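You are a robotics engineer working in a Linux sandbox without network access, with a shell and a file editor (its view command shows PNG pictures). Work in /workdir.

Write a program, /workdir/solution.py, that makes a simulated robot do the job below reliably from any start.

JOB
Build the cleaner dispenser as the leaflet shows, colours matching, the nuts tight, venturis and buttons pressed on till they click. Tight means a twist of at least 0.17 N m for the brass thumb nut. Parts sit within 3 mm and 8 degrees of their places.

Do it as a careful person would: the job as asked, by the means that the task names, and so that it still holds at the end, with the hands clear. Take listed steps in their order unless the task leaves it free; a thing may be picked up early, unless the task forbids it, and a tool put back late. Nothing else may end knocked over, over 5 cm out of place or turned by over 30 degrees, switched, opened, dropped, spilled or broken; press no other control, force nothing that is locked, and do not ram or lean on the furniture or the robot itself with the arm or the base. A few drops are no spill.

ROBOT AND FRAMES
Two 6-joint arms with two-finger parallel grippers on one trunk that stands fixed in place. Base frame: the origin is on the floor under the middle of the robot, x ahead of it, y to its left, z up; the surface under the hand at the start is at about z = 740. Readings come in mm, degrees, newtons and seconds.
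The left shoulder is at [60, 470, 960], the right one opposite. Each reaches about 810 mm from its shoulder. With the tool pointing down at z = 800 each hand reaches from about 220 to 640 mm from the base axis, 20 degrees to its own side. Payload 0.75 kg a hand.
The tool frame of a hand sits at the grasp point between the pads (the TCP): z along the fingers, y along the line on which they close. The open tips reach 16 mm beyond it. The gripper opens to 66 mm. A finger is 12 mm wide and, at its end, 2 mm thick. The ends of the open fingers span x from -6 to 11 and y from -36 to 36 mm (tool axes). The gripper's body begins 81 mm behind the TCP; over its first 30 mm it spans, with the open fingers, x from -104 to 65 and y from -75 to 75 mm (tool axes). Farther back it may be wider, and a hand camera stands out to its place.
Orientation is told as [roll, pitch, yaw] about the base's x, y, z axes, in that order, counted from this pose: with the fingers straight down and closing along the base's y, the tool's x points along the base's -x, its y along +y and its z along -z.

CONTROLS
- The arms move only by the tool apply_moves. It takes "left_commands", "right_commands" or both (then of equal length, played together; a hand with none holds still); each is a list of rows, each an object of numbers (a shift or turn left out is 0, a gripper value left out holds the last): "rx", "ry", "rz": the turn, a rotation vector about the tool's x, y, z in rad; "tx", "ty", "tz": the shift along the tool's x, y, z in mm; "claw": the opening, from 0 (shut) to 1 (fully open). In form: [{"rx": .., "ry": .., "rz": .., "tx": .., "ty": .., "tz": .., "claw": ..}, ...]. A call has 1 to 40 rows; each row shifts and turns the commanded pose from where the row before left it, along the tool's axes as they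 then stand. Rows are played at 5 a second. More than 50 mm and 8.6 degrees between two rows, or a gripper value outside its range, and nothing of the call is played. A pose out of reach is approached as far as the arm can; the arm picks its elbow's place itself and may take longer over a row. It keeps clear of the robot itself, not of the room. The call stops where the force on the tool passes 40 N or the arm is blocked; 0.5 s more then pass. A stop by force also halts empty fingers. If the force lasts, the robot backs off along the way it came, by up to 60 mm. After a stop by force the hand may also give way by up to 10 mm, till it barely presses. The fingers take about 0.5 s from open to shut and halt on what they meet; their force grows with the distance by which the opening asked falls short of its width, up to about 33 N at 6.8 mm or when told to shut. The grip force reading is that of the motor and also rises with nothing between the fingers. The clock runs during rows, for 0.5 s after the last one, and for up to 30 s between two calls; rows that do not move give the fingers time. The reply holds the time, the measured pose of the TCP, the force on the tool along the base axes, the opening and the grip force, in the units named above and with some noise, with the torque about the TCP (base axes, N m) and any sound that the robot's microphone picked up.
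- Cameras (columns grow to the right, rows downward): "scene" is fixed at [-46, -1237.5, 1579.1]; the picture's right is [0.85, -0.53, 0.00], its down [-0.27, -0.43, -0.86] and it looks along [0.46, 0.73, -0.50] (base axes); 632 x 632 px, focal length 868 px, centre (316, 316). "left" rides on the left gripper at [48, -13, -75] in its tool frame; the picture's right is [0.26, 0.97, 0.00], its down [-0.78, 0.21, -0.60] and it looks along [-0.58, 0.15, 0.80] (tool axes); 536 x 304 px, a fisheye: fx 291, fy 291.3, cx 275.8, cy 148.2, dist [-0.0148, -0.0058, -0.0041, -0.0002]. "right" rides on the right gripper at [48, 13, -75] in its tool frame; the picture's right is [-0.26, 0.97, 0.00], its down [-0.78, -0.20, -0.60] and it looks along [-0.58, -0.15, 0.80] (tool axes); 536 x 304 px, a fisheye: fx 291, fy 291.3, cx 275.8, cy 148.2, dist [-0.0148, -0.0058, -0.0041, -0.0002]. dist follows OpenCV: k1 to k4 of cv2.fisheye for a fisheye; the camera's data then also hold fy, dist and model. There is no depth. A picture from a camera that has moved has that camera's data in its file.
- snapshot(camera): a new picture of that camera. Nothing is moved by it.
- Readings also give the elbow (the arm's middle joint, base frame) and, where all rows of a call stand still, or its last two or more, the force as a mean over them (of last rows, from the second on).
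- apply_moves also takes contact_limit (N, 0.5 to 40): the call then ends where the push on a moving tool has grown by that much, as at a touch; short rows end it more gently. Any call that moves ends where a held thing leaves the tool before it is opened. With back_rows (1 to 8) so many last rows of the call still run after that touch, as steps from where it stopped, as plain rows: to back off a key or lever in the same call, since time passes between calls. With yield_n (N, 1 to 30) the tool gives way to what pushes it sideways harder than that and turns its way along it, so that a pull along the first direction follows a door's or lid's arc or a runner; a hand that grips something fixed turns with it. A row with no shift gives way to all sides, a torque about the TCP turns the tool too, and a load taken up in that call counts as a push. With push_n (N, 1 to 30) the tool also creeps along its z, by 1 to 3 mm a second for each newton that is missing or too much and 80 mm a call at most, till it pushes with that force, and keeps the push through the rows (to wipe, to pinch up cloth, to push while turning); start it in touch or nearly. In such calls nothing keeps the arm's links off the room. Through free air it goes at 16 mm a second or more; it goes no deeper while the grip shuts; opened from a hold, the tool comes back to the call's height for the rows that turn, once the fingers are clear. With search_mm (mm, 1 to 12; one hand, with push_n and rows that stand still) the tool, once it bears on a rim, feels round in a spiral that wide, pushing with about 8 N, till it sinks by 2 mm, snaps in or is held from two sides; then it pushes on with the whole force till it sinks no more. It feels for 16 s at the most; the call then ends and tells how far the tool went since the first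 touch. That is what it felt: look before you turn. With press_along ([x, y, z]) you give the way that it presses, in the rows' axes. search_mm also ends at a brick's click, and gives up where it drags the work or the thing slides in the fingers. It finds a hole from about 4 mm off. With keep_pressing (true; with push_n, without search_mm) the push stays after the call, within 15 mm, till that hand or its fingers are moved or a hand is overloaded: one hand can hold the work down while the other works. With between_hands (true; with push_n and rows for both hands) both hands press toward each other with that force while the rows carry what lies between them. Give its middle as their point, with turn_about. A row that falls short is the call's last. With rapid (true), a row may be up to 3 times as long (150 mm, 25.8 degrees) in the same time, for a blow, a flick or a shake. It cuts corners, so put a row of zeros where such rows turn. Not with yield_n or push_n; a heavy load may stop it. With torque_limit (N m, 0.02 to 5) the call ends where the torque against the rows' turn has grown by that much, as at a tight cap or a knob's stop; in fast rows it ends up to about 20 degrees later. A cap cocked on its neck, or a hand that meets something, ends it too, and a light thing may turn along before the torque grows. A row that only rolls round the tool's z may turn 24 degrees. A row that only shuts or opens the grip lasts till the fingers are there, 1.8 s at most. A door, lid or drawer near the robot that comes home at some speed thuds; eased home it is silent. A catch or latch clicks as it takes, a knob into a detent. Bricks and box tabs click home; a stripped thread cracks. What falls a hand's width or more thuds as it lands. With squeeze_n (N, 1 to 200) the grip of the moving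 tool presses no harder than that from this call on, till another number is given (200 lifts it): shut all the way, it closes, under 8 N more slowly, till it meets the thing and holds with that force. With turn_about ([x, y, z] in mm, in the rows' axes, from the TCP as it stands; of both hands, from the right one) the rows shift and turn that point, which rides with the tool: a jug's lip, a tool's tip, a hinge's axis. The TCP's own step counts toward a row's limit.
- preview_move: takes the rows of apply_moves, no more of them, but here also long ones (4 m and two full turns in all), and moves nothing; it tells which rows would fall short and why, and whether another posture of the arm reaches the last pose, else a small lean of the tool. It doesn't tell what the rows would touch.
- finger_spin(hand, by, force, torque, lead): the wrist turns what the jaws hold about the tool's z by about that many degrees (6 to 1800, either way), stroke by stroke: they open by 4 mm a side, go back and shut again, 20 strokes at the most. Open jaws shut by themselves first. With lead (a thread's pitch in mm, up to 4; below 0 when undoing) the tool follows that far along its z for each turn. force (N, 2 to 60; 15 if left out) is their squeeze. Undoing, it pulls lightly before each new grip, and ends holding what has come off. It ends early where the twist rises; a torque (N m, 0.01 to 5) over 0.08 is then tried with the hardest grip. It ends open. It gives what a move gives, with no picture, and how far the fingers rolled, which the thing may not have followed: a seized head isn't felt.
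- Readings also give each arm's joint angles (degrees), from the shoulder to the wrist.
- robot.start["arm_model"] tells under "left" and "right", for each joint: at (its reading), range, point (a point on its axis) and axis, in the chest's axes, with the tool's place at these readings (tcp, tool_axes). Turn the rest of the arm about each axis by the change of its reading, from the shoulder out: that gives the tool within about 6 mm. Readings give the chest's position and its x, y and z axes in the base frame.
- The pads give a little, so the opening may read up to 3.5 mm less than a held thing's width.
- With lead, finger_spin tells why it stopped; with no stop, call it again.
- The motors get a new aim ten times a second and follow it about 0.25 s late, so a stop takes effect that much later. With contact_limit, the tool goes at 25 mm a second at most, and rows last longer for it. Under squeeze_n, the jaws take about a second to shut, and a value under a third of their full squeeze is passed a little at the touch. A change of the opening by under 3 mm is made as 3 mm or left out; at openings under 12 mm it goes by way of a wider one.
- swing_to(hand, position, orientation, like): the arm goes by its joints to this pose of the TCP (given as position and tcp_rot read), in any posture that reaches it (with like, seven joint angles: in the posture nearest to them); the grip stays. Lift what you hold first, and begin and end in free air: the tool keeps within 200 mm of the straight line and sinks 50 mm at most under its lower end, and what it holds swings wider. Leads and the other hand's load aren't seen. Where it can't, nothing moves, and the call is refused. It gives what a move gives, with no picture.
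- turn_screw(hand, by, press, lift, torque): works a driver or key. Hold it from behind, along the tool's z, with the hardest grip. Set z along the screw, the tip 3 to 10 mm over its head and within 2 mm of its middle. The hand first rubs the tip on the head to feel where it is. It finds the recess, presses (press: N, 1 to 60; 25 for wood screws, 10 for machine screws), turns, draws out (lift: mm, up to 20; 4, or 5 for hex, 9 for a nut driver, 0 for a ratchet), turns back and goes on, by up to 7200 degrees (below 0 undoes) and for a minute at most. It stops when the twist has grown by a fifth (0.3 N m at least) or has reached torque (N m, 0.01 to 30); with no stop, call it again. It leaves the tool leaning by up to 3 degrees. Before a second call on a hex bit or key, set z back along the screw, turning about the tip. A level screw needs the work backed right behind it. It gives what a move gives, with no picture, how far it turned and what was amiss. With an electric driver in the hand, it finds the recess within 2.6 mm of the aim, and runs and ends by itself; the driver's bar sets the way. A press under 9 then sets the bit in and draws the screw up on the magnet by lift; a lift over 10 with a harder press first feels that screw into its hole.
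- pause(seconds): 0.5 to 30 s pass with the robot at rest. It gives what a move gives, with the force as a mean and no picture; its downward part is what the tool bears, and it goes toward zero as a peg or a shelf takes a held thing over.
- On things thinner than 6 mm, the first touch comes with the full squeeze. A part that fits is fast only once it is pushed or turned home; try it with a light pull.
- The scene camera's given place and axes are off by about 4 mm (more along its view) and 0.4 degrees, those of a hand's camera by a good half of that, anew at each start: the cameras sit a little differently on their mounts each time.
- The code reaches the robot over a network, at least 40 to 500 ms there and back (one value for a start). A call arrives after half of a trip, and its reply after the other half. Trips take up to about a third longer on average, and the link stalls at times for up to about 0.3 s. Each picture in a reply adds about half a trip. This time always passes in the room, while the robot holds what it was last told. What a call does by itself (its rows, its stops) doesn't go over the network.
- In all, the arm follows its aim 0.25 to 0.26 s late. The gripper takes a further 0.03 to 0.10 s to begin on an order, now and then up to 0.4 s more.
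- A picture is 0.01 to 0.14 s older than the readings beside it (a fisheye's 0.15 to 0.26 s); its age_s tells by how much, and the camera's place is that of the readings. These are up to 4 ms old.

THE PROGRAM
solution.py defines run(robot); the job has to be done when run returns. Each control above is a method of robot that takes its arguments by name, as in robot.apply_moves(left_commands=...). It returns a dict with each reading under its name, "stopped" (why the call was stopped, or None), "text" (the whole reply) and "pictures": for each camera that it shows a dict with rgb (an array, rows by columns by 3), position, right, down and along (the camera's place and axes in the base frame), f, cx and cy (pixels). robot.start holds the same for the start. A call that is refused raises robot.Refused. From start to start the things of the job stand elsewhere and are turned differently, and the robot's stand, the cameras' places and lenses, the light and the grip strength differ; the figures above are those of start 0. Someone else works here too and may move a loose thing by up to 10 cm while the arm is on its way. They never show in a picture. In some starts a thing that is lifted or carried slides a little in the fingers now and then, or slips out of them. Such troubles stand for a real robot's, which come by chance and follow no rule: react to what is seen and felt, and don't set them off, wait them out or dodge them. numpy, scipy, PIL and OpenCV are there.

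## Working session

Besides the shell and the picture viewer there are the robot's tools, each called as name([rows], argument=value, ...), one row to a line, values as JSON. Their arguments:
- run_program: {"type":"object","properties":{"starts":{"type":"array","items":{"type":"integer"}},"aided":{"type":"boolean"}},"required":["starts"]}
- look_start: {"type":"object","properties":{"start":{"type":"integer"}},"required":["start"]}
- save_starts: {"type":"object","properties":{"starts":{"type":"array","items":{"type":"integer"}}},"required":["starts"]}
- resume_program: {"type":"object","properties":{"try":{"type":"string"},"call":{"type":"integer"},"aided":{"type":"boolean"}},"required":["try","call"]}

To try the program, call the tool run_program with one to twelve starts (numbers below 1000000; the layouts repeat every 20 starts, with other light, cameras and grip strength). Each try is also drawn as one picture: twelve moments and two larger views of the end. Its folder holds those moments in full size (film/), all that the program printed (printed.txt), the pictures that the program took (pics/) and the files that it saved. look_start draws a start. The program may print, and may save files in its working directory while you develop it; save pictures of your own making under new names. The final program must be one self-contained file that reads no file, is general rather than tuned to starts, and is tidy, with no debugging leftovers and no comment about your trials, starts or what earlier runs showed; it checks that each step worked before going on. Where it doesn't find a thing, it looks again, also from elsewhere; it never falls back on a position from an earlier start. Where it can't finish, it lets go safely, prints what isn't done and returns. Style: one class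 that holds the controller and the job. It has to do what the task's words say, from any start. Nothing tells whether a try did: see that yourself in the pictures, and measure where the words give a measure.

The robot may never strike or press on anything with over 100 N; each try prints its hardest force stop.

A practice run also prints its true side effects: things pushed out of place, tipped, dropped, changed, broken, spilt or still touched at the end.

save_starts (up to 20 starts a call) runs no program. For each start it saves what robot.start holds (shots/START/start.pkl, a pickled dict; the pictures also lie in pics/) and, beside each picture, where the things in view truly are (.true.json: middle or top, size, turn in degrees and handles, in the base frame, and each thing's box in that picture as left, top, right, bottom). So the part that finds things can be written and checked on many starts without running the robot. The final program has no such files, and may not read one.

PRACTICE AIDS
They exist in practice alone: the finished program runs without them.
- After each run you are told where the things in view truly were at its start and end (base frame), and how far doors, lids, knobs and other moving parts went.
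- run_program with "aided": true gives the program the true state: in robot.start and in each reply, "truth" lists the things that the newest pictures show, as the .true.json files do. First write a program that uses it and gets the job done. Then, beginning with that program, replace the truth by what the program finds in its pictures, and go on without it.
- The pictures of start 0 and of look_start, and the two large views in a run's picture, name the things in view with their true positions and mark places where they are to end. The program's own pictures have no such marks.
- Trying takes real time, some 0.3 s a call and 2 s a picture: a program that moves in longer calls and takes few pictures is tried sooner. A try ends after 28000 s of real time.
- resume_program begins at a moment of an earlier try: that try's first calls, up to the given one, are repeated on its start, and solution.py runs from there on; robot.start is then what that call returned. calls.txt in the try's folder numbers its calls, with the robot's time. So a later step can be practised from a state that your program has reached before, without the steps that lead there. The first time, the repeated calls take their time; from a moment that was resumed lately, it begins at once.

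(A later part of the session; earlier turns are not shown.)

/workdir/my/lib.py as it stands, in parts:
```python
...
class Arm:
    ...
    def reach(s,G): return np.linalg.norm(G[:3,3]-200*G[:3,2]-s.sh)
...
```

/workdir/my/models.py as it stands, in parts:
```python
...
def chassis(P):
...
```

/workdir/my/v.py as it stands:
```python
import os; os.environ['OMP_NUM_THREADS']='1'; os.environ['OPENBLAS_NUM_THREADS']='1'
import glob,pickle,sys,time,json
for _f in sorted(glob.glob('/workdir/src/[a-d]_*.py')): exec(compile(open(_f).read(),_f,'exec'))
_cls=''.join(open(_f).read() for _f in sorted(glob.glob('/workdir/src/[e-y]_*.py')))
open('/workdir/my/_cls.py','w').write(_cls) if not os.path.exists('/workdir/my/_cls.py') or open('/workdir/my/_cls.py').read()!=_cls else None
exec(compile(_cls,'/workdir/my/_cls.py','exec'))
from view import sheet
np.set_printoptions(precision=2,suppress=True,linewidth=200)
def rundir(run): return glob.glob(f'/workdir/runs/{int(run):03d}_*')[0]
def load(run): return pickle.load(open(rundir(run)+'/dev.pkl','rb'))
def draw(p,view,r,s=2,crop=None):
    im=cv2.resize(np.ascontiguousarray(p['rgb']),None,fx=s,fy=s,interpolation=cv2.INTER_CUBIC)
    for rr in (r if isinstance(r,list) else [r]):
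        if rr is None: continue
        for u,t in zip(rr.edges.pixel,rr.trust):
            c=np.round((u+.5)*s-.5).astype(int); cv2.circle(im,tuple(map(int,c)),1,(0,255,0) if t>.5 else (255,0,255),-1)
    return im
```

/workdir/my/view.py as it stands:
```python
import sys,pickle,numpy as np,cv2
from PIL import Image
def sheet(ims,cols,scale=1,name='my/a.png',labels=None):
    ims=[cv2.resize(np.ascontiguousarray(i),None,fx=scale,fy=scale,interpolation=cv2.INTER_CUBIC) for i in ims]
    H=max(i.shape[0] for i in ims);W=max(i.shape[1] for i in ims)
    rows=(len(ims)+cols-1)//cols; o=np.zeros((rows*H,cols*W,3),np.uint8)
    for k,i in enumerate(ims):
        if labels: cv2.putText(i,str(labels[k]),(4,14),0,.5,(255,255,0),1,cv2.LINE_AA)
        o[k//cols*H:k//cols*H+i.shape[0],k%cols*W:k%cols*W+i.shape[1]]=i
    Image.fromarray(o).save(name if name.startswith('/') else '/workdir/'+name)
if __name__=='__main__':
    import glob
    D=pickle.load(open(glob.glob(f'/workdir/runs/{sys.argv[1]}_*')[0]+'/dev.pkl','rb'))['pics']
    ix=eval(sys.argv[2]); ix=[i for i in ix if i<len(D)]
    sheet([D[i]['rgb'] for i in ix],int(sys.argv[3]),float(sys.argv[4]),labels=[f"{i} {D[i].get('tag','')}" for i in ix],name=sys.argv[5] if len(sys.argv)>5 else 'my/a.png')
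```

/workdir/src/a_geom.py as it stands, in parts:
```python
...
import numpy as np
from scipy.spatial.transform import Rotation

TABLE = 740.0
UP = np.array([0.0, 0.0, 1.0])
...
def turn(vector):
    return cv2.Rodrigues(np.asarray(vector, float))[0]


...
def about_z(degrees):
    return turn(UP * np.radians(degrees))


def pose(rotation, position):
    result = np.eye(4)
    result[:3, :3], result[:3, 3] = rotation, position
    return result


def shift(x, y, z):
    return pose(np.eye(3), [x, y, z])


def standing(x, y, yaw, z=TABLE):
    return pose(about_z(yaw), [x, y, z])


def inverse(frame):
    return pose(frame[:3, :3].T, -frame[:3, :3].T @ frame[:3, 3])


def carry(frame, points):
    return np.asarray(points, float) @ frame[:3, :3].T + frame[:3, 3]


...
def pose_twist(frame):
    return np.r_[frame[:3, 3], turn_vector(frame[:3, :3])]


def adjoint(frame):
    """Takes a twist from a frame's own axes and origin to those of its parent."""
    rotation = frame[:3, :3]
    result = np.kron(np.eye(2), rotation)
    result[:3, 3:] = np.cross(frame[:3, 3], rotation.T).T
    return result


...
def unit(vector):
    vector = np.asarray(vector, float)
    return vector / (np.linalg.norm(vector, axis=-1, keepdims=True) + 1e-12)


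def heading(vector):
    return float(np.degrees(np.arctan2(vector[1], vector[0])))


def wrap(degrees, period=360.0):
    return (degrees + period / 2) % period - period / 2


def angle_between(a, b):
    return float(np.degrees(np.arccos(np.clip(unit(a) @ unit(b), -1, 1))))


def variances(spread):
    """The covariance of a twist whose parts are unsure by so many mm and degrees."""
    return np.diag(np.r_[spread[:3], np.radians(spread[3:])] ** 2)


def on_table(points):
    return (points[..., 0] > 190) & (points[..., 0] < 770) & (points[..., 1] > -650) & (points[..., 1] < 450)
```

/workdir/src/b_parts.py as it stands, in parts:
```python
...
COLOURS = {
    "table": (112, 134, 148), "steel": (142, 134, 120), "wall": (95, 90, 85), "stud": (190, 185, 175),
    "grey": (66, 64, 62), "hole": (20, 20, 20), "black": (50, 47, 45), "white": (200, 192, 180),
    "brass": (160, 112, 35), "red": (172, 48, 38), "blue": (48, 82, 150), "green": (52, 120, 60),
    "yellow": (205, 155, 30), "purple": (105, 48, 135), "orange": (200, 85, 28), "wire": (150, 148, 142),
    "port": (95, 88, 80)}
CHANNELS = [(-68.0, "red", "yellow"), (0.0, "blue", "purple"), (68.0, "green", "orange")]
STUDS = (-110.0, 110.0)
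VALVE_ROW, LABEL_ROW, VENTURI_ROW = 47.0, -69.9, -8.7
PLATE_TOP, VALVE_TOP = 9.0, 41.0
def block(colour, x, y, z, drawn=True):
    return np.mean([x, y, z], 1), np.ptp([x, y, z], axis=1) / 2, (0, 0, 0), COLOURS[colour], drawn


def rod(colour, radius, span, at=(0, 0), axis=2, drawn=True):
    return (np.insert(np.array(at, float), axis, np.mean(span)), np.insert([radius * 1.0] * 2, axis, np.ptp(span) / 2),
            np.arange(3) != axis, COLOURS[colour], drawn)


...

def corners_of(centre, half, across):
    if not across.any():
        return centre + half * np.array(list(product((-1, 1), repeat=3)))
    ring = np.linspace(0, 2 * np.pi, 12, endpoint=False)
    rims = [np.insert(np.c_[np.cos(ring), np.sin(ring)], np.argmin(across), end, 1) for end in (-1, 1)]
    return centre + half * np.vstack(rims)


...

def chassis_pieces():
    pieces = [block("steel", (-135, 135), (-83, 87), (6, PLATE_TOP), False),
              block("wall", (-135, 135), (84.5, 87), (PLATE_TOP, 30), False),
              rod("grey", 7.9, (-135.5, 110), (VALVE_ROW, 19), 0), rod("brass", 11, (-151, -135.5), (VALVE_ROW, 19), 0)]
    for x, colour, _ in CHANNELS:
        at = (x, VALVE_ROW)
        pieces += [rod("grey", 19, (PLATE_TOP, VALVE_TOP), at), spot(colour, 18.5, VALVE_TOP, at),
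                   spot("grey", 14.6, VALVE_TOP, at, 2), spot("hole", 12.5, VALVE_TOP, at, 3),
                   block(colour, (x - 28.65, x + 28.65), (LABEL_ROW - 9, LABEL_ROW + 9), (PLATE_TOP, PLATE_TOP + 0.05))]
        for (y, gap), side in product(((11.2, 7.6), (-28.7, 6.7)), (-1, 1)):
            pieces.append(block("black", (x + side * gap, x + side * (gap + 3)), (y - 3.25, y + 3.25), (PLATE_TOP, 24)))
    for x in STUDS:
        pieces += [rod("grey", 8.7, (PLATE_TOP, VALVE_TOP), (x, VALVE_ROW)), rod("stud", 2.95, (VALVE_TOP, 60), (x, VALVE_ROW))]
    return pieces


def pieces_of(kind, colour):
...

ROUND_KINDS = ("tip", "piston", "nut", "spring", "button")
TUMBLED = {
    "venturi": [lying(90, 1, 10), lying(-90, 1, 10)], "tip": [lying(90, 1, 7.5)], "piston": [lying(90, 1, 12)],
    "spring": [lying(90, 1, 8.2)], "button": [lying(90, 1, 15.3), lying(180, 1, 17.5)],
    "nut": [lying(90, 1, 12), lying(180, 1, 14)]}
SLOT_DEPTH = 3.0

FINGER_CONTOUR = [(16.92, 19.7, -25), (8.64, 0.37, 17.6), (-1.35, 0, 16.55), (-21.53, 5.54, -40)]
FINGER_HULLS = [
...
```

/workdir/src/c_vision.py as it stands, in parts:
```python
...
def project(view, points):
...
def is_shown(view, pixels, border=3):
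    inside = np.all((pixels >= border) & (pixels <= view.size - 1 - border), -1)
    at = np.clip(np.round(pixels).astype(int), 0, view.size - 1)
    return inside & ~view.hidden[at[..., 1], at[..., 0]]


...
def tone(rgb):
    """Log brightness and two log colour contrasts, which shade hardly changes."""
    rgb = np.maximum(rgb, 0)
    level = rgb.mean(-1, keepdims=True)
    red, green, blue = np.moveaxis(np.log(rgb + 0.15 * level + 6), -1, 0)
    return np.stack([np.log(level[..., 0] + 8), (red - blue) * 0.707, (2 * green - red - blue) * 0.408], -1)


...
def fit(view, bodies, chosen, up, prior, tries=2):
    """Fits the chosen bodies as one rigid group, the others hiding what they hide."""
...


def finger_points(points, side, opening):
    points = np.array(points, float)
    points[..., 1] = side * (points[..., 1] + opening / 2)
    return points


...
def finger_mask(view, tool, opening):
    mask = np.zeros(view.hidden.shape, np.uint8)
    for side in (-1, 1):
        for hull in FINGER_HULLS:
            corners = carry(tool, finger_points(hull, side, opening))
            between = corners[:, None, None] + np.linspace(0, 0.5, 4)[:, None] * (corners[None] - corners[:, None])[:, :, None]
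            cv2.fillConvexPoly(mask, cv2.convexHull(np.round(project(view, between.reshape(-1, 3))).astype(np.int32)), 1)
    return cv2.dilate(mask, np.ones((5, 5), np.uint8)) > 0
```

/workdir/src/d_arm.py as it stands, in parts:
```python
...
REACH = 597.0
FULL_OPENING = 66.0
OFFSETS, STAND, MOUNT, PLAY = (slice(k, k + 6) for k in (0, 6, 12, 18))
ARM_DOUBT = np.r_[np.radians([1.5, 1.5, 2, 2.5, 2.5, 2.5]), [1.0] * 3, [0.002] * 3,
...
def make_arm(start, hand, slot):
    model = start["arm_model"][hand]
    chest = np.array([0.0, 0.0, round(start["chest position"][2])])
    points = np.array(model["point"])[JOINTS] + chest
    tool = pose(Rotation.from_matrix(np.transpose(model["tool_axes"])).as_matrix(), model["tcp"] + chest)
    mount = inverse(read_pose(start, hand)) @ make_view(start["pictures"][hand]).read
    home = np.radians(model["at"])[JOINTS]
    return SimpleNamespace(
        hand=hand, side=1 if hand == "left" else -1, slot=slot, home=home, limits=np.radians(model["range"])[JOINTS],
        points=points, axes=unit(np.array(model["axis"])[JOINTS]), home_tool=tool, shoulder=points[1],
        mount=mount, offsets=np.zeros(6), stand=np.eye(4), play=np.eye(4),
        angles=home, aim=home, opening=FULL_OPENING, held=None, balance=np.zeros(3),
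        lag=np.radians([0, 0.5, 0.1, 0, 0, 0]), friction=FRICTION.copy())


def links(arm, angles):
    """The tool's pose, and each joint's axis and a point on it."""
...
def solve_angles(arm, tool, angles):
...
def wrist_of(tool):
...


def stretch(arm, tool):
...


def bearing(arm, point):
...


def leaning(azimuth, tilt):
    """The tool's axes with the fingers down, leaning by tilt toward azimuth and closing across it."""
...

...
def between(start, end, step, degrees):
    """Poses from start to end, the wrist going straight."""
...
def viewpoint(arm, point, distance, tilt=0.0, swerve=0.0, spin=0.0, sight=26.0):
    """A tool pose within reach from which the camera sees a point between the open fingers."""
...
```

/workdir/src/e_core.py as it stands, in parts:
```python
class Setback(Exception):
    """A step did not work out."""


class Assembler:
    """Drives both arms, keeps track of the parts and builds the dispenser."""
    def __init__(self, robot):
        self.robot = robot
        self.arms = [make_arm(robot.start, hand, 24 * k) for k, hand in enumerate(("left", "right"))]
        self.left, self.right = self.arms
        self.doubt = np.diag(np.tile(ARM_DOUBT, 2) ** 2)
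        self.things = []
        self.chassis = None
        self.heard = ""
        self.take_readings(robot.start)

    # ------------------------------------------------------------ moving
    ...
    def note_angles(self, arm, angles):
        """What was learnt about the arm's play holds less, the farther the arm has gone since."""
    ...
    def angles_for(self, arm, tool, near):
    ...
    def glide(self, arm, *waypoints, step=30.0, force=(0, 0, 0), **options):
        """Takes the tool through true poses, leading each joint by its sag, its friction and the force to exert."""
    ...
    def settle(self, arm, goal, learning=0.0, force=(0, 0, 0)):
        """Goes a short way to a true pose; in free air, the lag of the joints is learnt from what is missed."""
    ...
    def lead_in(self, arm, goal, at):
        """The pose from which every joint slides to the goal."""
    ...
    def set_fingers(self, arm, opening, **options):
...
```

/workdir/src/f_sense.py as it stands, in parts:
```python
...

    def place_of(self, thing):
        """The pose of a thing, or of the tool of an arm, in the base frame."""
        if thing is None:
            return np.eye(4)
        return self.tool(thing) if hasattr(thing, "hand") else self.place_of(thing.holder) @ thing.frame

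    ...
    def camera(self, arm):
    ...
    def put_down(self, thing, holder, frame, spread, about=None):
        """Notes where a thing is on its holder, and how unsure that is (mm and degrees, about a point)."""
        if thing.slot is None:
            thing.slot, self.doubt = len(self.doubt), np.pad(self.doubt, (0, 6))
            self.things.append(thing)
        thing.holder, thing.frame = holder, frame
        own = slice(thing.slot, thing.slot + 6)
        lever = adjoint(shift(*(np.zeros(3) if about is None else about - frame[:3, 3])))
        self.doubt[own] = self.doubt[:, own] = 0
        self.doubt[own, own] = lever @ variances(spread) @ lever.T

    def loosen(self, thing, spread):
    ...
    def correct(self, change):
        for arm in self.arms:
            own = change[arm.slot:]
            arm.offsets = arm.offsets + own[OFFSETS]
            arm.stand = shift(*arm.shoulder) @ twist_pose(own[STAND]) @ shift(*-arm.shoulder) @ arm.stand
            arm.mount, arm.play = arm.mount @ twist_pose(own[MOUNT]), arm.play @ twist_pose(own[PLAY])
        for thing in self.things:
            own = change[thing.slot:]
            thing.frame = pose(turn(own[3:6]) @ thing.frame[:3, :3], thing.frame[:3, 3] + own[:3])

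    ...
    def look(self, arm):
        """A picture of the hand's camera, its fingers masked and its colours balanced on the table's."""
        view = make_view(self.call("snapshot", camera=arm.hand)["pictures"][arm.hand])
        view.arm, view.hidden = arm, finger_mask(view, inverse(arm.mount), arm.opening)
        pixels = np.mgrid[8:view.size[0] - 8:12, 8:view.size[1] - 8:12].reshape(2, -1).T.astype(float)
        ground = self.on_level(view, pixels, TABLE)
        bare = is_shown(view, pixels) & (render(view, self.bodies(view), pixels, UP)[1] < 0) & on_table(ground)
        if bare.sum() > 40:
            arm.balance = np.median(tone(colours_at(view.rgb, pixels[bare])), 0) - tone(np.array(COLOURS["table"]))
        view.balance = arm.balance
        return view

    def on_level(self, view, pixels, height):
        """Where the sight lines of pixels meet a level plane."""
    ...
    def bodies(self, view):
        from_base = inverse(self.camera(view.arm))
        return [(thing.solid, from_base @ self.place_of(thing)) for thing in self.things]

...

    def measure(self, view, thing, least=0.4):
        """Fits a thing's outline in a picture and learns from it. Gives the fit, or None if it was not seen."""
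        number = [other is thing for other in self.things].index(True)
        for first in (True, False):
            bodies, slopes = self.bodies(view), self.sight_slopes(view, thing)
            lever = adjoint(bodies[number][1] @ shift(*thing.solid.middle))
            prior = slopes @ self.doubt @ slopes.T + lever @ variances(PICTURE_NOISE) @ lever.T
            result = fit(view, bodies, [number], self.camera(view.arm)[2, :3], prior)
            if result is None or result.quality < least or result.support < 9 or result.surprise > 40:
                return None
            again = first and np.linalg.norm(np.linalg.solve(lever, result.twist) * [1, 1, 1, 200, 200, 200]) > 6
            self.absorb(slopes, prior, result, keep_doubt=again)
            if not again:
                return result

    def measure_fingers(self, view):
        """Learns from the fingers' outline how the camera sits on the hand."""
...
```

```bash
cd /workdir; python3 - <<'E'
s=open('src/b_parts.py').read()
s=s.replace('''CHANNELS = [''','''HUES = {"red": -29, "orange": 0, "yellow": 21, "green": 112, "blue": -175, "purple": -111}
CHANNELS = [''')
s=s.replace('''np.ptp([x, y, z], axis=1) / 2, (0, 0, 0), COLOURS[colour], drawn''','''np.ptp([x, y, z], axis=1) / 2, (0, 0, 0), colour, drawn''')
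s=s.replace('''np.arange(3) != axis, COLOURS[colour], drawn)''','''np.arange(3) != axis, colour, drawn)''')
a=s.index('def corners_of'); b=s.index('def chassis_pieces')
s=s[:a]+'''def paint_of(colour):
    """The group of colours that a picture tells apart."""
    return "yellow" if colour == "brass" else colour if colour in HUES else "plain"


def skin_of(centre, half, across, gap):
    """Points on the surface of a piece, about a gap apart."""
    lines = [np.linspace(-1, 1, int(2 * size / gap) + 2) for size in half]
    if not across.any():
        points = np.array(list(product(*lines)))
        return centre + half * points[np.abs(points).max(1) == 1]
    axis = int(np.argmin(across))
    ring = np.linspace(0, 2 * np.pi, max(12, int(6 * half[axis - 1] / gap)), endpoint=False)
    levels = [(1, level) for level in lines[axis]] + [(0.5, -1), (0.5, 1)]
    return centre + half * np.vstack([np.insert(size * np.c_[np.cos(ring), np.sin(ring)], axis, level, 1) for size, level in levels])


def make_solid(pieces):
    centre, half, across, names, drawn = (np.array(column) for column in zip(*pieces))
    low, high = (centre - half).min(0), (centre + half).max(0)
    across = across.astype(bool)
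    shapes = list(zip(centre, half, across))
    skins = [skin_of(*shape, 8 if shape[1][:2].min() > 50 else 4) if shape[1].min() > 0.2 else np.empty((0, 3)) for shape in shapes]
    return SimpleNamespace(centre=centre, half=half, across=across, round=across.any(1), radius=(half * across).max(1),
                           colour=np.array([COLOURS[name] for name in names], float), drawn=drawn,
                           low=low, high=high, middle=(low + high) / 2, extent=np.linalg.norm(high - low) / 2,
                           hulls=[(paint_of(name), skin_of(*shape, 45)) for name, shape in zip(names, shapes)],
                           skin=np.vstack(skins))


'''+s[b:]
s=s.replace('''ROUND_KINDS =''','''def make_things(first_slot):
    valves = [colour for _, colour, _ in CHANNELS]
    stock = {"chassis": ["steel"], "rack": ["black"], "cover": ["black"], "venturi": ["white"] * 3, "piston": valves,
             "tip": [tip for _, _, tip in CHANNELS], "nut": ["brass"] * 2, "spring": ["wire"] * 3, "button": valves}
    things = [SimpleNamespace(kind=kind, colour=colour, solid=make_solid(pieces_of(kind, colour)), holder=None, frame=None,
                              fitted=False) for kind, colours in stock.items() for colour in colours]
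    for number, thing in enumerate(things):
        thing.slot = first_slot + 6 * number
    return things


ROUND_KINDS =''').replace('SLOT_DEPTH = 3.0\n','')
open('src/b_parts.py','w').write(s)
s=open('src/c_vision.py').read()
s=s.replace('''def finger_points(''','''def paints_in(view):
    """For each group of colours, the pixels that show it."""
    tones = tone(view.rgb) - view.balance
    warmth, greenness = tones[..., 1] - 0.02, tones[..., 2] - 0.02
    hue = np.degrees(np.arctan2(greenness, warmth))
    nearest = np.abs(wrap(hue[..., None] - list(HUES.values()))).argmin(-1)
    strength = np.hypot(warmth, greenness)
    paints = {name: (nearest == k) & (strength > (0.42 if name == "blue" else 0.3)) for k, name in enumerate(HUES)}
    plain = (strength < 0.2) & (warmth > -0.11)
    wire = cv2.morphologyEx(plain.astype(np.uint8), cv2.MORPH_CLOSE, np.ones((5, 5), np.uint8)) > 0
    return dict(paints, brass=paints["yellow"], steel=plain, wire=wire,
                white=plain & (tones[..., 0] > 4.5), black=plain & (tones[..., 0] < 4.62))


def silhouette(view, solid, frame, paint=None):
    """The pixels that a solid covers, or those of its pieces of one paint."""
    mask = np.zeros(view.hidden.shape, np.uint8)
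    for own, hull in solid.hulls:
        points = carry(frame, hull)
        points = points[points[:, 2] > 5]
        if paint in (None, own) and len(points):
            cv2.fillConvexPoly(mask, cv2.convexHull(np.round(project(view, points) * 4).astype(np.int32)), 1, shift=2)
    return mask


def grown(mask, pixels):
    return cv2.dilate(mask.astype(np.uint8), np.ones((2 * pixels + 1,) * 2, np.uint8)) > 0


def blobs_in(mask, least):
    """Each patch of a mask, as its own mask and its middle."""
    opened = cv2.morphologyEx(mask.astype(np.uint8), cv2.MORPH_OPEN, np.ones((2, 2), np.uint8))
    count, labels, stats, middles = cv2.connectedComponentsWithStats(opened)
    return [(labels == k, middles[k]) for k in range(1, count) if stats[k, cv2.CC_STAT_AREA] >= least]


def best_overlap(evidence, mask):
    """The shift that lays a mask on the most evidence, and how much that is."""
    left, top, width, height = cv2.boundingRect(mask)
    if not width:
        return np.zeros(2), 0.0
    slack = max(width, height) // 3 + 2
    window = np.pad(evidence, slack)[top:top + height + 2 * slack, left:left + width + 2 * slack]
    _, most, _, at = cv2.minMaxLoc(cv2.matchTemplate(window, np.float32(mask[top:top + height, left:left + width]), cv2.TM_CCORR))
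    return np.array(at, float) - slack, most


def finger_points(''')
s=s.replace("    return cv2.dilate(mask, np.ones((5, 5), np.uint8)) > 0","    return grown(mask, 2)")
open('src/c_vision.py','w').write(s)
s=open('src/e_core.py').read()
s=s.replace('''class Setback(Exception):
    """A step did not work out."""


''','')
s=s.replace('''        self.doubt = np.diag(np.tile(ARM_DOUBT, 2) ** 2)
        self.things = []
        self.chassis = None
''','''        self.things = make_things(2 * len(ARM_DOUBT))
        self.chassis, self.rack, self.cover = self.things[:3]
        self.doubt = np.diag(np.r_[ARM_DOUBT, ARM_DOUBT, np.zeros(6 * len(self.things))] ** 2)
''')
open('src/e_core.py','w').write(s)
s=open('src/f_sense.py').read()
s=s.replace('''        if thing.slot is None:
            thing.slot, self.doubt = len(self.doubt), np.pad(self.doubt, (0, 6))
            self.things.append(thing)
''','')
s=s.replace('''    def place_of(''','''    def known(self):
        return [thing for thing in self.things if thing.frame is not None]

    def place_of(''')
s=s.replace('''        for thing in self.things:
            own = change''','''        for thing in self.known():
            own = change''')
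s=s.replace('''        view.balance = arm.balance
''','''        view.balance = arm.balance
        view.paints = paints_in(view)
''')
s=s.replace('''self.place_of(thing)) for thing in self.things]''','''self.place_of(thing)) for thing in self.known()]''')
s=s.replace('''for other in self.things].index''','''for other in self.known()].index''')
s+='''    # ------------------------------------------------------------ finding

    def spot_chassis(self, view):
        """Tries the chassis on each pair of its coloured labels or rings."""
        marks = {colour: [middle for _, middle in blobs_in(view.paints[colour] & ~view.hidden, 15)] for _, colour, _ in CHANNELS}
        from_base, guesses = inverse(self.camera(view.arm)), []
        for (start, first, _), (end, second, _) in combinations(CHANNELS, 2):
            for ends, (row, height) in product(product(marks[first], marks[second]), ((LABEL_ROW, PLATE_TOP), (VALVE_ROW, VALVE_TOP))):
                a, b = self.on_level(view, np.array(ends), TABLE + height)
                if abs(np.linalg.norm(b - a) / (end - start) - 1) < 0.2 and on_table(a):
                    frame = standing(*(a + b)[:2] / 2, heading(b - a)) @ shift(-(start + end) / 2, -row, 0)
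                    mask = (silhouette(view, self.chassis.solid, from_base @ frame) > 0) & ~view.hidden
                    guesses.append(((mask & view.paints["steel"]).sum() / (mask.sum() + 1000), frame))
        for _, frame in sorted(guesses, key=lambda guess: -guess[0])[:3]:
            self.put_down(self.chassis, None, frame, [40, 40, 0.1, 0.05, 0.05, 6])
            if self.measure(view, self.chassis, 0.55, 80):
                return
        self.chassis.frame = None

    def covered(self, view, things, paint=None):
        from_base = inverse(self.camera(view.arm))
        return sum((silhouette(view, thing.solid, from_base @ self.place_of(thing), paint) for thing in things),
                   np.zeros(view.hidden.shape)) > 0

    def lay_on_blob(self, view, thing, rest, blob, middle, unsure):
        """The pose in which a resting thing's silhouette best fills a patch of its colour, and how well (0 to 1)."""
        from_base = inverse(self.camera(view.arm))
        centre = carry(rest, thing.solid.middle)

        def lay(pixel, yaw):
            frame = standing(*self.on_level(view, pixel, TABLE + centre[2])[:2], yaw) @ shift(-centre[0], -centre[1], 0) @ rest
            return frame, silhouette(view, thing.solid, from_base @ frame)

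        if not 0.3 < blob.sum() / (lay(middle, 45)[1].sum() + 1) < 3 or not on_table(lay(middle, 0)[0][:3, 3]):
            return None, 0.0
        evidence = np.where(blob, 1, np.where(unsure, 0, -1)).astype(np.float32)
        period = 180 if thing.kind in ("cover", "rack") else 360
        yaws = [0] if thing.kind in ROUND_KINDS and abs(rest[2, 2]) > 0.5 else np.arange(0, period, period / 24)
        for step in (period / 72, period / 216, 0):
            tries = [best_overlap(evidence, lay(middle, yaw)[1]) + (yaw,) for yaw in yaws]
            move, _, yaw = max(tries, key=lambda one: one[1])
            middle, yaws = middle + move, [yaw] if len(yaws) == 1 else yaw + step * np.arange(-1, 2)
        frame, mask = lay(middle, yaw)
        shown = (mask > 0) & (blob | ~unsure)
        whole = is_shown(view, project(view, carry(from_base @ frame, thing.solid.skin)), 0).mean()
        return frame, (shown & blob).sum() / (shown | blob).sum() * min(1.0, whole / 0.8, shown.sum() / (0.6 * mask.sum() + 1))

    def spot_parts(self, view):
        """Looks for the missing things in the patches of their colours that nothing known accounts for."""
        for colour in dict.fromkeys(thing.colour for thing in self.things[1:] if thing.frame is None):
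            paint, known = paint_of(colour), self.known()
            taken = view.hidden | grown(self.covered(view, known, paint), 3)
            unsure = taken | self.covered(view, known) | sum(view.paints[name] for name in HUES if name != paint).astype(bool)
            rivals = {thing.kind: thing for thing in self.things[1:] if paint_of(thing.colour) == paint}.values()
            for blob, middle in blobs_in(view.paints[colour] & ~taken, 40):
                guesses = [self.lay_on_blob(view, thing, shift(0, 0, 3 * (thing.kind == "tip")), blob, middle, unsure) + (thing,)
                           for thing in rivals if paint != "plain" or thing.colour == colour]
                if max(guess[1] for guess in guesses) < 0.8:
                    guesses += [self.lay_on_blob(view, thing, rest, blob, middle, unsure) + (thing,)
                                for _, _, thing in guesses for rest in TUMBLED.get(thing.kind, [])]
                guesses = [(self.outline_quality(view, thing, frame) * overlap * (1.15 if frame[2, 2] > 0.5 else 1), frame, thing)
                           for frame, overlap, thing in guesses if overlap > 0.55]
                if guesses:
                    _, frame, like = max(guesses, key=lambda guess: guess[0])
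                    self.adopt(view, like.kind, paint, frame)

    def outline_quality(self, view, thing, frame):
        seen = inverse(self.camera(view.arm)) @ frame
        lever = adjoint(inverse(self.camera(view.arm)) @ shift(*carry(frame, thing.solid.middle)))
        prior = lever @ variances(table_spread(thing, frame)) @ lever.T
        result = fit(view, [(thing.solid, seen)] + self.bodies(view), [0], self.camera(view.arm)[2, :3], prior)
        return result.quality if result else 0.0

    def adopt(self, view, kind, paint, frame):
        for thing in self.things:
            if thing.frame is None and thing.kind == kind and paint_of(thing.colour) == paint:
                self.put_down(thing, None, frame, table_spread(thing, frame), carry(frame, thing.solid.middle))
                if not self.measure(view, thing, 0.5):
                    thing.frame = None
                return

    def is_gone(self, view, thing):
        """Whether a picture plainly shows that a thing is not where it was."""
        others = self.covered(view, [other for other in self.known() if other is not thing and other.kind != "rack"])
        due = self.covered(view, [thing])
        free = due & ~view.hidden & ~others
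        return free.sum() > max(50, 0.4 * due.sum()) and view.paints[thing.colour][free].mean() < 0.2
'''
s=s.replace("def measure(self, view, thing, least=0.4):","def measure(self, view, thing, least=0.4, support=9):").replace("result.support < 9","result.support < support")
open('src/f_sense.py','w').write(s)
s=open('src/b_parts.py').read()
s=s.replace('''FINGER_CONTOUR =''','''
def table_spread(thing, frame):
    """How unsure the pose of a thing is that has just been found, or let go, on the table."""
    if frame[2, 2] > 0.9:
        return [3, 3, 1 if thing.kind == "tip" else 0.15, 0.1, 0.1, 0.1 if thing.kind in ROUND_KINDS else 5]
    return [3, 3, 1.5, 7, 7, 8]


FINGER_CONTOUR =''')
open('src/b_parts.py','w').write(s)
E
sed -i '1s/.*/from itertools import combinations, product/' src/a_geom.py
cat > my/t23.py <<'E'
from v import *
R=load(18); D=R['pics']
class Fake:
    start=R['start']
    def snapshot(s,camera): return dict(text='',pictures={camera:s.p})
F=Fake(); J=Assembler(F)
for i,p in enumerate(D):
    if p['tag'] not in('cal','survey'): continue
    a=J.left if p['cam']=='left' else J.right; J.note_angles(a,p['angles']); F.p=p; t0=time.time()
    v=J.look(a); J.measure_fingers(v)
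    if J.chassis.frame is None: J.spot_chassis(v)
    else: J.measure(v,J.chassis)
    b={id(t) for t in J.known()}
    if p['tag']=='survey':
        g=[t.kind for t in J.known()[1:] if J.is_gone(v,t)]
        if g: print('gone',g)
        for t in J.known()[1:]: J.measure(v,t)
        J.spot_parts(v)
    print(i,round(time.time()-t0,1),[(t.kind,t.colour,t.frame[:3,3].round().tolist(),round(t.frame[2,2],1)) for t in J.known() if id(t) not in b])
print([t.kind for t in J.things if t.frame is None])
T=standing(520,-13,-81)@shift(8,-2,0)@inverse(J.chassis.frame)
print(J.chassis.frame[:3,3],heading(J.chassis.frame[:,0]))
for t in J.known(): print(t.kind,t.colour,(T@t.frame)[:3,3],round(heading((T@t.frame)[:,0]),1))
E
python3 my/t23.py
```

```text
0 0.6 []
1 0.2 []
2 0.2 []
3 0.2 []
4 0.2 []
5 0.2 []
6 1.3 [('venturi', 'white', [368.0, 135.0, 740.0], np.float64(1.0)), ('venturi', 'white', [473.0, 232.0, 740.0], np.float64(1.0)), ('venturi', 'white', [514.0, 306.0, 740.0], np.float64(1.0)), ('piston', 'red', [563.0, 239.0, 740.0], np.float64(1.0)), ('piston', 'blue', [617.0, 348.0, 740.0], np.float64(1.0)), ('nut', 'brass', [590.0, -215.0, 740.0], np.float64(1.0)), ('button', 'blue', [602.0, -291.0, 740.0], np.float64(1.0))]
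7 0.4 [('rack', 'black', [709.0, 295.0, 740.0], np.float64(1.0)), ('piston', 'green', [628.0, 214.0, 740.0], np.float64(1.0)), ('tip', 'yellow', [716.0, 255.0, 743.0], np.float64(1.0)), ('tip', 'orange', [708.0, 295.0, 743.0], np.float64(1.0))]
8 0.3 []
9 0.3 [('tip', 'purple', [701.0, 335.0, 743.0], np.float64(1.0))]
10 0.3 []
11 0.2 []
24 0.7 []
25 0.2 []
26 0.2 []
27 0.2 []
28 0.2 []
29 0.2 []
30 0.7 [('spring', 'wire', [390.0, -340.0, 740.0], np.float64(1.0)), ('spring', 'wire', [382.0, -226.0, 740.0], np.float64(1.0)), ('spring', 'wire', [468.0, -245.0, 740.0], np.float64(1.0)), ('button', 'red', [517.0, -386.0, 740.0], np.float64(1.0)), ('button', 'green', [426.0, -222.0, 740.0], np.float64(1.0))]
31 0.5 [('cover', 'black', [703.0, -373.0, 740.0], np.float64(1.0)), ('nut', 'brass', [612.0, -372.0, 754.0], np.float64(-1.0))]
32 0.3 []
33 0.3 []
34 0.3 []
35 0.3 []
[]
[525.43 -22.29 739.92] -80.93533919418596
chassis steel [519.28 -21.21 740.  ] -81.0
rack black [700.65 295.64 740.05] 99.0
cover black [ 693.73 -371.99  740.16] 98.0
venturi white [364.31 137.29 740.07] -50.6
venturi white [468.72 234.18 740.1 ] -110.8
venturi white [509.84 307.32 740.12] -83.7
piston red [558.84 240.66 740.19] -0.1
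piston blue [612.16 349.43 740.24] -0.1
piston green [619.54 215.84 740.23] -0.1
tip yellow [706.86 255.95 742.95] -0.1
tip purple [694.25 335.3  742.93] -0.1
tip orange [700.52 295.77 742.96] -0.1
nut brass [ 585.24 -210.39  740.1 ] -0.1
nut brass [ 598.9  -371.72  757.43] -175.7
spring wire [ 383.87 -338.45  740.03] -0.1
spring wire [ 375.69 -224.51  740.04] -0.1
spring wire [ 462.33 -243.61  740.02] -0.1
button red [ 509.84 -384.22  739.96] -0.1
button blue [ 597.39 -286.19  740.03] -0.1
button green [ 419.66 -220.82  740.04] -0.1
```

```bash
cd /workdir; cat > src/d_grasp.py <<'E'
# ---------------------------------------------------------------- grasps

PAD = np.array([3.6, 0.0, 12.0])
ANY_WAY = range(0, 360, 15)
# Where the fingers close on a part: axis, lowest height of the tips, width, azimuths, and whether the faces are flat.
GRIPS = {
    "chassis": [((x, VALVE_ROW), 18, 38, range(140, 221, 10), False) for x, _, _ in CHANNELS],
    "venturi": [((0, 0), 6, 20, (90, 270), True), ((0, 0), 21.5, 17, ANY_WAY, False)],
    "tip": [((0, 0), 13.3, 15, ANY_WAY, False)], "piston": [((0, 0), 36, 9.6, ANY_WAY, False)],
    "cover": [((0, 0), 2.5, 52, (0, 180), True)], "nut": [((0, 0), 4, 24, ANY_WAY, False)],
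    "spring": [((0, 0), 8, 16.4, ANY_WAY, False)], "button": [((0, 0), 6, 30.7, ANY_WAY, False)]}
HAND_BOXES = np.array([[(-35, -75, -220), (35, 75, -81)], [(-104, -28, -130), (0, 28, -81)], [(33, -30, -100), (66, 30, -67)]], float)
HAND_CORNERS = np.array([corner for box in HAND_BOXES for corner in product(*box.T)])


def grasps_of(kind):
    """Every pose of the tool on a part that is worth trying."""
    pad = PAD * [kind != "nut", 1, 1]
    for (at, low, width, azimuths, flat), tilt in product(GRIPS[kind], range(0, 61, 4)):
        for azimuth in azimuths:
            axes = leaning(azimuth, tilt)
            point = np.r_[at, low - ((FINGER_CONTOUR[1:3] - pad) @ axes[2]).min()]
            yield SimpleNamespace(frame=pose(axes, point - axes @ pad), point=point, width=width, flat=flat, tilt=tilt)


def room_for(width):
    return min(width + 13, FULL_OPENING)


def hand_gap(points, opening):
    """How near points in the tool's frame come to the hand."""
    x, y, depth = points[:, 0], np.abs(points[:, 1]) - opening / 2, 17.3 - points[:, 2]
    finger = np.max([-depth, -y, 0.92 * (y - 2.5 - 0.43 * depth), y - 27, 0.94 * (-x - 1.5 - 0.357 * depth),
                     x - 8.8 - 0.2 * depth - 8 * (depth > 55), np.abs(x) - 30], 0)
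    boxes = np.maximum(HAND_BOXES[:, :1] - points, points - HAND_BOXES[:, 1:]).max(2)
    return min(finger.min(), boxes.min())


def box_gap(points, solid):
    """How far points in a solid's frame lie outside the box around it."""
    return np.linalg.norm(np.maximum(np.maximum(solid.low - points, points - solid.high), 0), axis=-1).min()


def lowest_point(tool, opening):
    tips = [finger_points(FINGER_CONTOUR, side, opening) for side in (-1, 1)]
    return carry(tool, np.vstack(tips + [HAND_CORNERS]))[:, 2].min()


def strain(arm, tool):
    """How awkward a pose is for an arm; infinite if it is out of reach."""
    twisted = abs(wrap(heading(tool[:3, 1]) - 90 - bearing(arm, wrist_of(tool))))
    tilt = angle_between(tool[:3, 2], -UP)
    if stretch(arm, tool) > REACH - 4 or twisted > 130 or tilt > 62:
        return np.inf
    return (tilt / 15) ** 2 + (twisted / 50) ** 2 + max(0.0, stretch(arm, tool) - REACH + 14) / 10


def hover_over(tool):
    return shift(0, 0, 16) @ tool @ shift(0, 0, -26)


def alike(thing, frame):
    """The poses in which a thing looks as it does in this one."""
    turns = ANY_WAY if thing.kind in ROUND_KINDS else (0, 180) if thing.kind == "cover" else (0,)
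    return [frame @ pose(about_z(degrees), [0, 0, 0]) for degrees in turns]


def levelled(frame, height=TABLE):
    return standing(*frame[:2, 3], heading(frame[:3, 0]), height)


E
cat > src/g_plan.py <<'E'
    # ------------------------------------------------------------ planning

    def obstacles(self, without=()):
        """The surface points of what lies about, and the middle and size of each thing."""
        things = [thing for thing in self.known() if not hasattr(thing.holder, "hand") and not any(thing is other for other in without)]
        return [(carry(self.place_of(thing), thing.solid.skin), carry(self.place_of(thing), thing.solid.middle), thing.solid.extent)
                for thing in things]

    def gaps(self, tool, opening, obstacles, load=None):
        """How near the hand, with its load, comes to the table and to each obstacle."""
        gaps, from_base = [lowest_point(tool, opening) - TABLE], inverse(tool)
        for points, middle, extent in obstacles:
            if np.linalg.norm(middle - tool[:3, 3]) < extent + 170:
                points = carry(from_base, points)
                gaps.append(hand_gap(points, opening))
                if load is not None:
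                    gaps.append(box_gap(carry(inverse(load.frame), points), load.solid))
        return np.array(gaps)

    def pose_cost(self, arm, tool, width, obstacles):
        """How awkward and how tight a pose is for gripping or letting go."""
        cost = strain(arm, tool)
        if cost < np.inf:
            gaps = self.gaps(tool, room_for(width), obstacles)
            cost += np.inf if gaps.min() < 0.4 else (np.maximum(6 - gaps, 0) ** 2).sum() / 5
        return cost

    def best_release(self, arm, thing, frame, goal, width, obstacles):
        """The cost and the turn with which a thing, held like this, is best put in a place."""
        return min(((self.pose_cost(arm, place @ inverse(frame), width, obstacles), place) for place in alike(thing, goal)),
                   key=lambda option: option[0])

    def choose_grasp(self, arm, thing, goal, most_tilt=60, without=()):
        """The best grasp for taking a thing to a goal, or None."""
        here, now, later = self.place_of(thing), self.obstacles(without), self.obstacles((thing, *without))
        releases, best = {}, None
        for number, grasp in enumerate(grasps_of(thing.kind)):
            grasp.cost = 3 * (thing.kind == "venturi" and not grasp.flat)
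            if grasp.tilt > most_tilt or strain(arm, here @ grasp.frame) + grasp.cost >= (best.cost if best else np.inf):
                continue
            key = grasp.tilt if thing.kind in ROUND_KINDS else number
            if key not in releases:
                releases[key] = self.best_release(arm, thing, inverse(grasp.frame), goal, grasp.width, later)[0]
            grasp.cost += releases[key] + self.pose_cost(arm, here @ grasp.frame, grasp.width, now)
            if grasp.cost < (best.cost if best else np.inf):
                best = grasp
        return best

    def free_places(self, arm, thing, avoid, target=None):
        """Places on the table for a thing, clear of the others and of some points, the roomiest and nearest first."""
        here = self.place_of(thing)
        points = np.vstack([points for points, _, _ in self.obstacles([thing])] + [avoid])
        spots = np.mgrid[230:640:15, -600:420:15].reshape(2, -1).T
        yaw = -90.0 if thing.kind in ("venturi", "cover") else 0.0
        outline = carry(standing(0, 0, yaw), thing.solid.skin)[::7, :2]
        room = cKDTree(points[:, :2]).query(spots[:, None] + outline, distance_upper_bound=60)[0].min(1)
        away = np.linalg.norm(spots - arm.shoulder[:2], axis=1)
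        cost = np.linalg.norm(spots - (here[:2, 3] if target is None else target), axis=1) / 6 - np.minimum(room, 45)
        usable = np.flatnonzero((room > 18) & (away > 300) & (away < REACH - 20))
        return [standing(*spots[k], yaw) for k in usable[cost[usable].argsort()][:12]]

E
sed -i 's/^from scipy.spatial.transform import Rotation/from scipy.spatial import cKDTree\nfrom scipy.spatial.transform import Rotation/' src/a_geom.py
python3 - <<'E'
s=open('/workdir/src/f_sense.py').read()
s=s.replace("def spot_parts(self, view):","def spot_parts(self, view, tumbled):")
s=s.replace("if max(guess[1] for guess in guesses) < 0.8:","if tumbled and max(guess[1] for guess in guesses) < 0.8:")
s+='''
    def review(self, view, *measured):
        """Forgets the loose things that are gone, measures the given ones and looks for those that are missing."""
        for thing in self.known():
            if thing.holder is None and thing is not self.chassis and self.is_gone(view, thing):
                thing.frame = None
        seen = [thing.frame is not None and self.measure(view, thing) is not None for thing in measured]
        self.spot_parts(view, self.upset)
        return seen

    def look_at(self, arm, point, distance, *angles):
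        self.travel(arm, viewpoint(arm, np.asarray(point, float), distance, *angles), FULL_OPENING)
        return self.look(arm)

    def survey_spots(self, arm):
        """Points of an arm's side of the table to look at, and how to turn the hand; later rounds look from elsewhere."""
        spots = [(420, 170), (580, 200), (640, 330), (470, 330)] if arm.side > 0 else [(400, -270), (560, -270), (640, -420), (480, -440)]
        for angles in ((0, 0, 0), (15, 35, 0), (15, -35, 0)):
            for x, y in spots + [(330, 0), (520, 0), (280, 250 * arm.side)] * any(angles):
                yield (x, y, TABLE), angles

    def calibrate(self, arm):
        """Finds the chassis, and learns from it and the fingers how the arm and its camera truly stand."""
        for point, angles in [((530, 0, TABLE), (0, 0, 0))] + list(self.survey_spots(arm)):
            if self.chassis.frame is not None:
                break
            view = self.look_at(arm, point, 340, *angles)
            self.measure_fingers(view)
            self.spot_chassis(view)
        else:
            raise RuntimeError("the chassis is not to be seen")
        seen = 0
        for distance, tilt, swerve, spin in CALIBRATION_VIEWS * 2:
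            view = self.look_at(arm, carry(self.chassis.frame, 20 * UP), distance, tilt, swerve * arm.side, spin)
            self.measure_fingers(view)
            seen += self.measure(view, self.chassis, 0.5, 60) is not None
            if seen == len(CALIBRATION_VIEWS):
                return
        if seen < 3:
            raise RuntimeError(f"the {arm.hand} camera cannot make out the chassis")

    def survey(self, arm, wanted, at_least=0):
        """Looks over an arm's side of the table till the wanted things are found."""
        for number, (point, angles) in enumerate(self.survey_spots(arm)):
            if number >= at_least and all(thing.frame is not None for thing in wanted):
                return
            self.upset |= number > 10
            self.review(self.look_at(arm, point, 280, *angles), *[thing for thing in self.known() if thing.holder is None])
'''
open('/workdir/src/f_sense.py','w').write(s)
s=open('/workdir/src/e_core.py').read()
s=s.replace('''        self.heard = ""
''','''        self.heard = ""
        self.upset = False
''')
open('/workdir/src/e_core.py','w').write(s)
s=open('/workdir/src/d_arm.py').read()
s=s.replace('''OFFSETS, STAND''','''CALIBRATION_VIEWS = [(300, 5, 0, 0), (240, 10, 35, 0), (220, 25, -15, 35), (200, 15, 25, -45), (190, 30, 40, 0)]
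OFFSETS, STAND''').replace("opening=FULL_OPENING, held=None,","opening=FULL_OPENING, held=None, grasp=None,")
open('/workdir/src/d_arm.py','w').write(s)
E
cat > src/h_handle.py <<'E'
    # ------------------------------------------------------------ handling

    def insist(self, stopped):
        if stopped:
            raise RuntimeError(stopped)

    def travel(self, arm, goal, opening=None):
        """Goes up, across and down to a pose, only as high as the things on the way ask for."""
        start, obstacles, load = self.tool(arm), self.obstacles(), arm.held
        width = max(arm.opening, opening or 0)
        angles = self.angles_for(arm, goal, upright_angles(arm, goal))
        corners = [start, goal]
        if abs(angles[5] - arm.angles[5]) > np.radians(120):
            corners.insert(1, links(arm, (angles + arm.angles) / 2 + arm.offsets)[0])
        for level in range(25, 130, 20) if load else (115,):
            raised_corners = []
            for tool in corners:
                low = min(lowest_point(tool, width), carry(tool @ load.frame, load.solid.skin)[:, 2].min() if load else np.inf)
                raised_corners.append(shift(0, 0, max(0.0, TABLE + level - low)) @ tool)
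            path = [tool for ends in zip(raised_corners, raised_corners[1:]) for tool in between(*ends, 15, 6)]
            if all(self.gaps(tool, width, obstacles, load).min() > 14 for tool in path):
                break
        waypoints = [tool for tool in raised_corners if not any(np.allclose(tool, end) for end in (start, goal))]
        self.insist(self.glide(arm, *waypoints, goal, rest=2, opening=opening))

    def park(self, arm):
        self.travel(arm, pose(leaning(-20 * arm.side, 0), [320, 430 * arm.side, 950]), FULL_OPENING)

    def take_turn(self, arm):
        """Sends the other arm out of the way."""
        other = self.arms[arm is self.left]
        if self.tool(other)[1, 3] * other.side < 400 or self.tool(other)[2, 3] < 900:
            self.park(other)

    def seek(self, arm, thing, near):
        """Looks for a thing around a point, and then all over the table."""
        for distance, angles in ((230, (0, 0, 0)), (320, (10, 30, 0)), (320, (10, -30, 0))):
            if thing.frame is None:
                self.review(self.look_at(arm, np.r_[near[:2], TABLE], distance, *angles))
        for looker in (arm, self.arms[arm is self.left]):
            if thing.frame is None:
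                self.take_turn(looker)
                self.survey(looker, [thing])
        if thing.frame is None:
            raise RuntimeError(f"a {thing.kind} is not to be found")

    def pick(self, arm, thing, grasp):
        """Takes a thing after a last look at it."""
        expected = self.place_of(thing)
        self.travel(arm, hover_over(expected @ grasp.frame), room_for(grasp.width))
        self.loosen(thing, table_spread(thing, expected) * np.array([0.5, 0.5, 0, 0.5, 0.5, 0.4]))
        view = self.look(arm)
        seen, = self.review(view, thing)
        if not seen or np.linalg.norm(pose_twist(inverse(expected) @ self.place_of(thing)) * [1, 1, 1, 50, 50, 50]) > 12:
            thing.frame = thing.frame if seen else None
            raise RuntimeError(f"the {thing.kind} is not where it was")
        self.insist(self.glide(arm, self.lead_in(arm, self.place_of(thing) @ grasp.frame, PAD)))
        self.insist(self.settle(arm, self.place_of(thing) @ grasp.frame, learning=0.6))
        frame = inverse(self.tool(arm)) @ self.place_of(thing)
        self.set_fingers(arm, 0)
        if not -4.5 < arm.opening - grasp.width < 2:
            self.set_fingers(arm, room_for(grasp.width))
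            thing.frame = None
            raise RuntimeError(f"the fingers did not close on the {thing.kind}")
        point = carry(frame, grasp.point)
        across = frame[:3, :3] @ grasp.frame[:3, 1] if grasp.flat else unit([0, 1, 0] - frame[1, 2] * frame[:3, 2])
        axes = turn(np.cross(across, [0, 1, 0])) @ frame[:3, :3]
        arm.held, arm.grasp = thing, grasp
        spin = 2.5 if thing.kind not in ROUND_KINDS and not grasp.flat else 0.4
        self.put_down(thing, arm, pose(axes, point * [1, 0, 1] - axes @ grasp.point), [0.8, 0.25, 0.8, spin, 2, spin], point)

    def let_go(self, arm, holder, frame, spread):
        """Opens the fingers, notes where the thing should now be and lifts the hand off it."""
        thing, arm.held = arm.held, None
        self.put_down(thing, holder, frame, spread, carry(frame, thing.solid.middle))
        self.set_fingers(arm, room_for(arm.grasp.width))
        tool = self.tool(arm)
        self.glide(arm, shift(0, 0, 12) @ tool, hover_over(tool), step=15, rest=2)

    def inspect(self, arm, *others):
        """Looks at how the held thing sits, which may have slid, and at what lies below."""
        view, thing = self.look(arm), arm.held
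        for other in others:
            self.measure(view, other)
        saved = self.doubt.copy()
        if not self.measure(view, thing):
            self.loosen(thing, [3, 0.3, 3, 1, 8, 1])
            if not self.measure(view, thing):
                self.doubt = saved
        return view

    def set_down(self, arm, place):
        """Puts the held thing on the table."""
        thing = arm.held
        place = self.best_release(arm, thing, thing.frame, place, arm.grasp.width, self.obstacles())[1]
        self.travel(arm, shift(0, 0, 22) @ place @ inverse(thing.frame))
        self.inspect(arm)
        goal = shift(0, 0, -0.5) @ place @ inverse(thing.frame)
        self.insist(self.glide(arm, self.lead_in(arm, goal, PAD)))
        self.settle(arm, goal)
        frame = levelled(self.place_of(thing))
        self.let_go(arm, None, frame, table_spread(thing, frame))
        self.review(self.look(arm), thing)

    def move_aside(self, arm, thing, avoid, target=None):
        for place in self.free_places(arm, thing, avoid, target):
            grasp = self.choose_grasp(arm, thing, place)
            if grasp:
                self.pick(arm, thing, grasp)
                return self.set_down(arm, place)
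        raise RuntimeError(f"no way to move the {thing.kind}")

E
cat >> src/d_arm.py <<'E'
def upright_angles(arm, tool):
    """A first guess of the joints for a pose, elbow up and wrist unwound."""
    azimuth = bearing(arm, wrist_of(tool))
    return np.radians([-azimuth * arm.axes[0][2] * -1 + 90 * arm.side, 20, 65, 0, 80, -wrap(heading(tool[:3, 1]) - 90 - azimuth)])


E
python3 - <<'E'
import sys; sys.path.insert(0,'/workdir/my')
from v import *
S=load(18)['start']
for h in('left','right'):
    a=make_arm(S,h,0); print(np.degrees(a.home),a.axes.round(2).tolist(),np.degrees(a.limits).round().tolist())
    for p,az in (((400,100,850),0),((400,-100,850),30),((400,-100,850),-30)):
        T=pose(leaning(az,0),p); print(bearing(a,p),az,np.degrees(solve_angles(a,T,a.home)))
E
```

```text
[-43.08   1.83  86.11  -0.1   93.68 -42.89] [[0.0, 0.0, -1.0], [-0.68, 0.73, 0.0], [-0.68, 0.73, 0.0], [-0.73, -0.68, -0.04], [-0.68, 0.73, 0.0], [0.02, 0.02, 1.0]] [[-175.0, 175.0], [-104.0, 70.0], [2.0, 178.0], [-175.0, 175.0], [-105.0, 126.0], [-175.0, 175.0]]
-47.41950921665634 0 [47.4  36.4  76.42  0.03 67.2  47.35]
-59.18429424827082 30 [59.16 70.78 11.74  0.04 96.84 89.07]
-59.18429424827082 -30 [ 59.15  76.07   1.07   0.02 102.8   29.19]
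[60.29 14.06 72.06  0.09 95.14 59.89] [[0.0, 0.0, 1.0], [-0.87, 0.5, 0.0], [-0.87, 0.5, 0.0], [0.49, 0.87, 0.07], [-0.87, 0.5, 0.0], [-0.01, -0.02, -1.0]] [[-175.0, 175.0], [-104.0, 70.0], [2.0, 178.0], [-175.0, 175.0], [-105.0, 126.0], [-175.0, 175.0]]
59.18429424827082 0 [59.17 71.48 10.3   0.03 97.86 59.13]
47.41950921665634 30 [47.41 36.43 76.38  0.01 67.23 17.36]
47.41950921665634 -30 [47.41 36.41 76.41  0.05 67.18 77.35]
```

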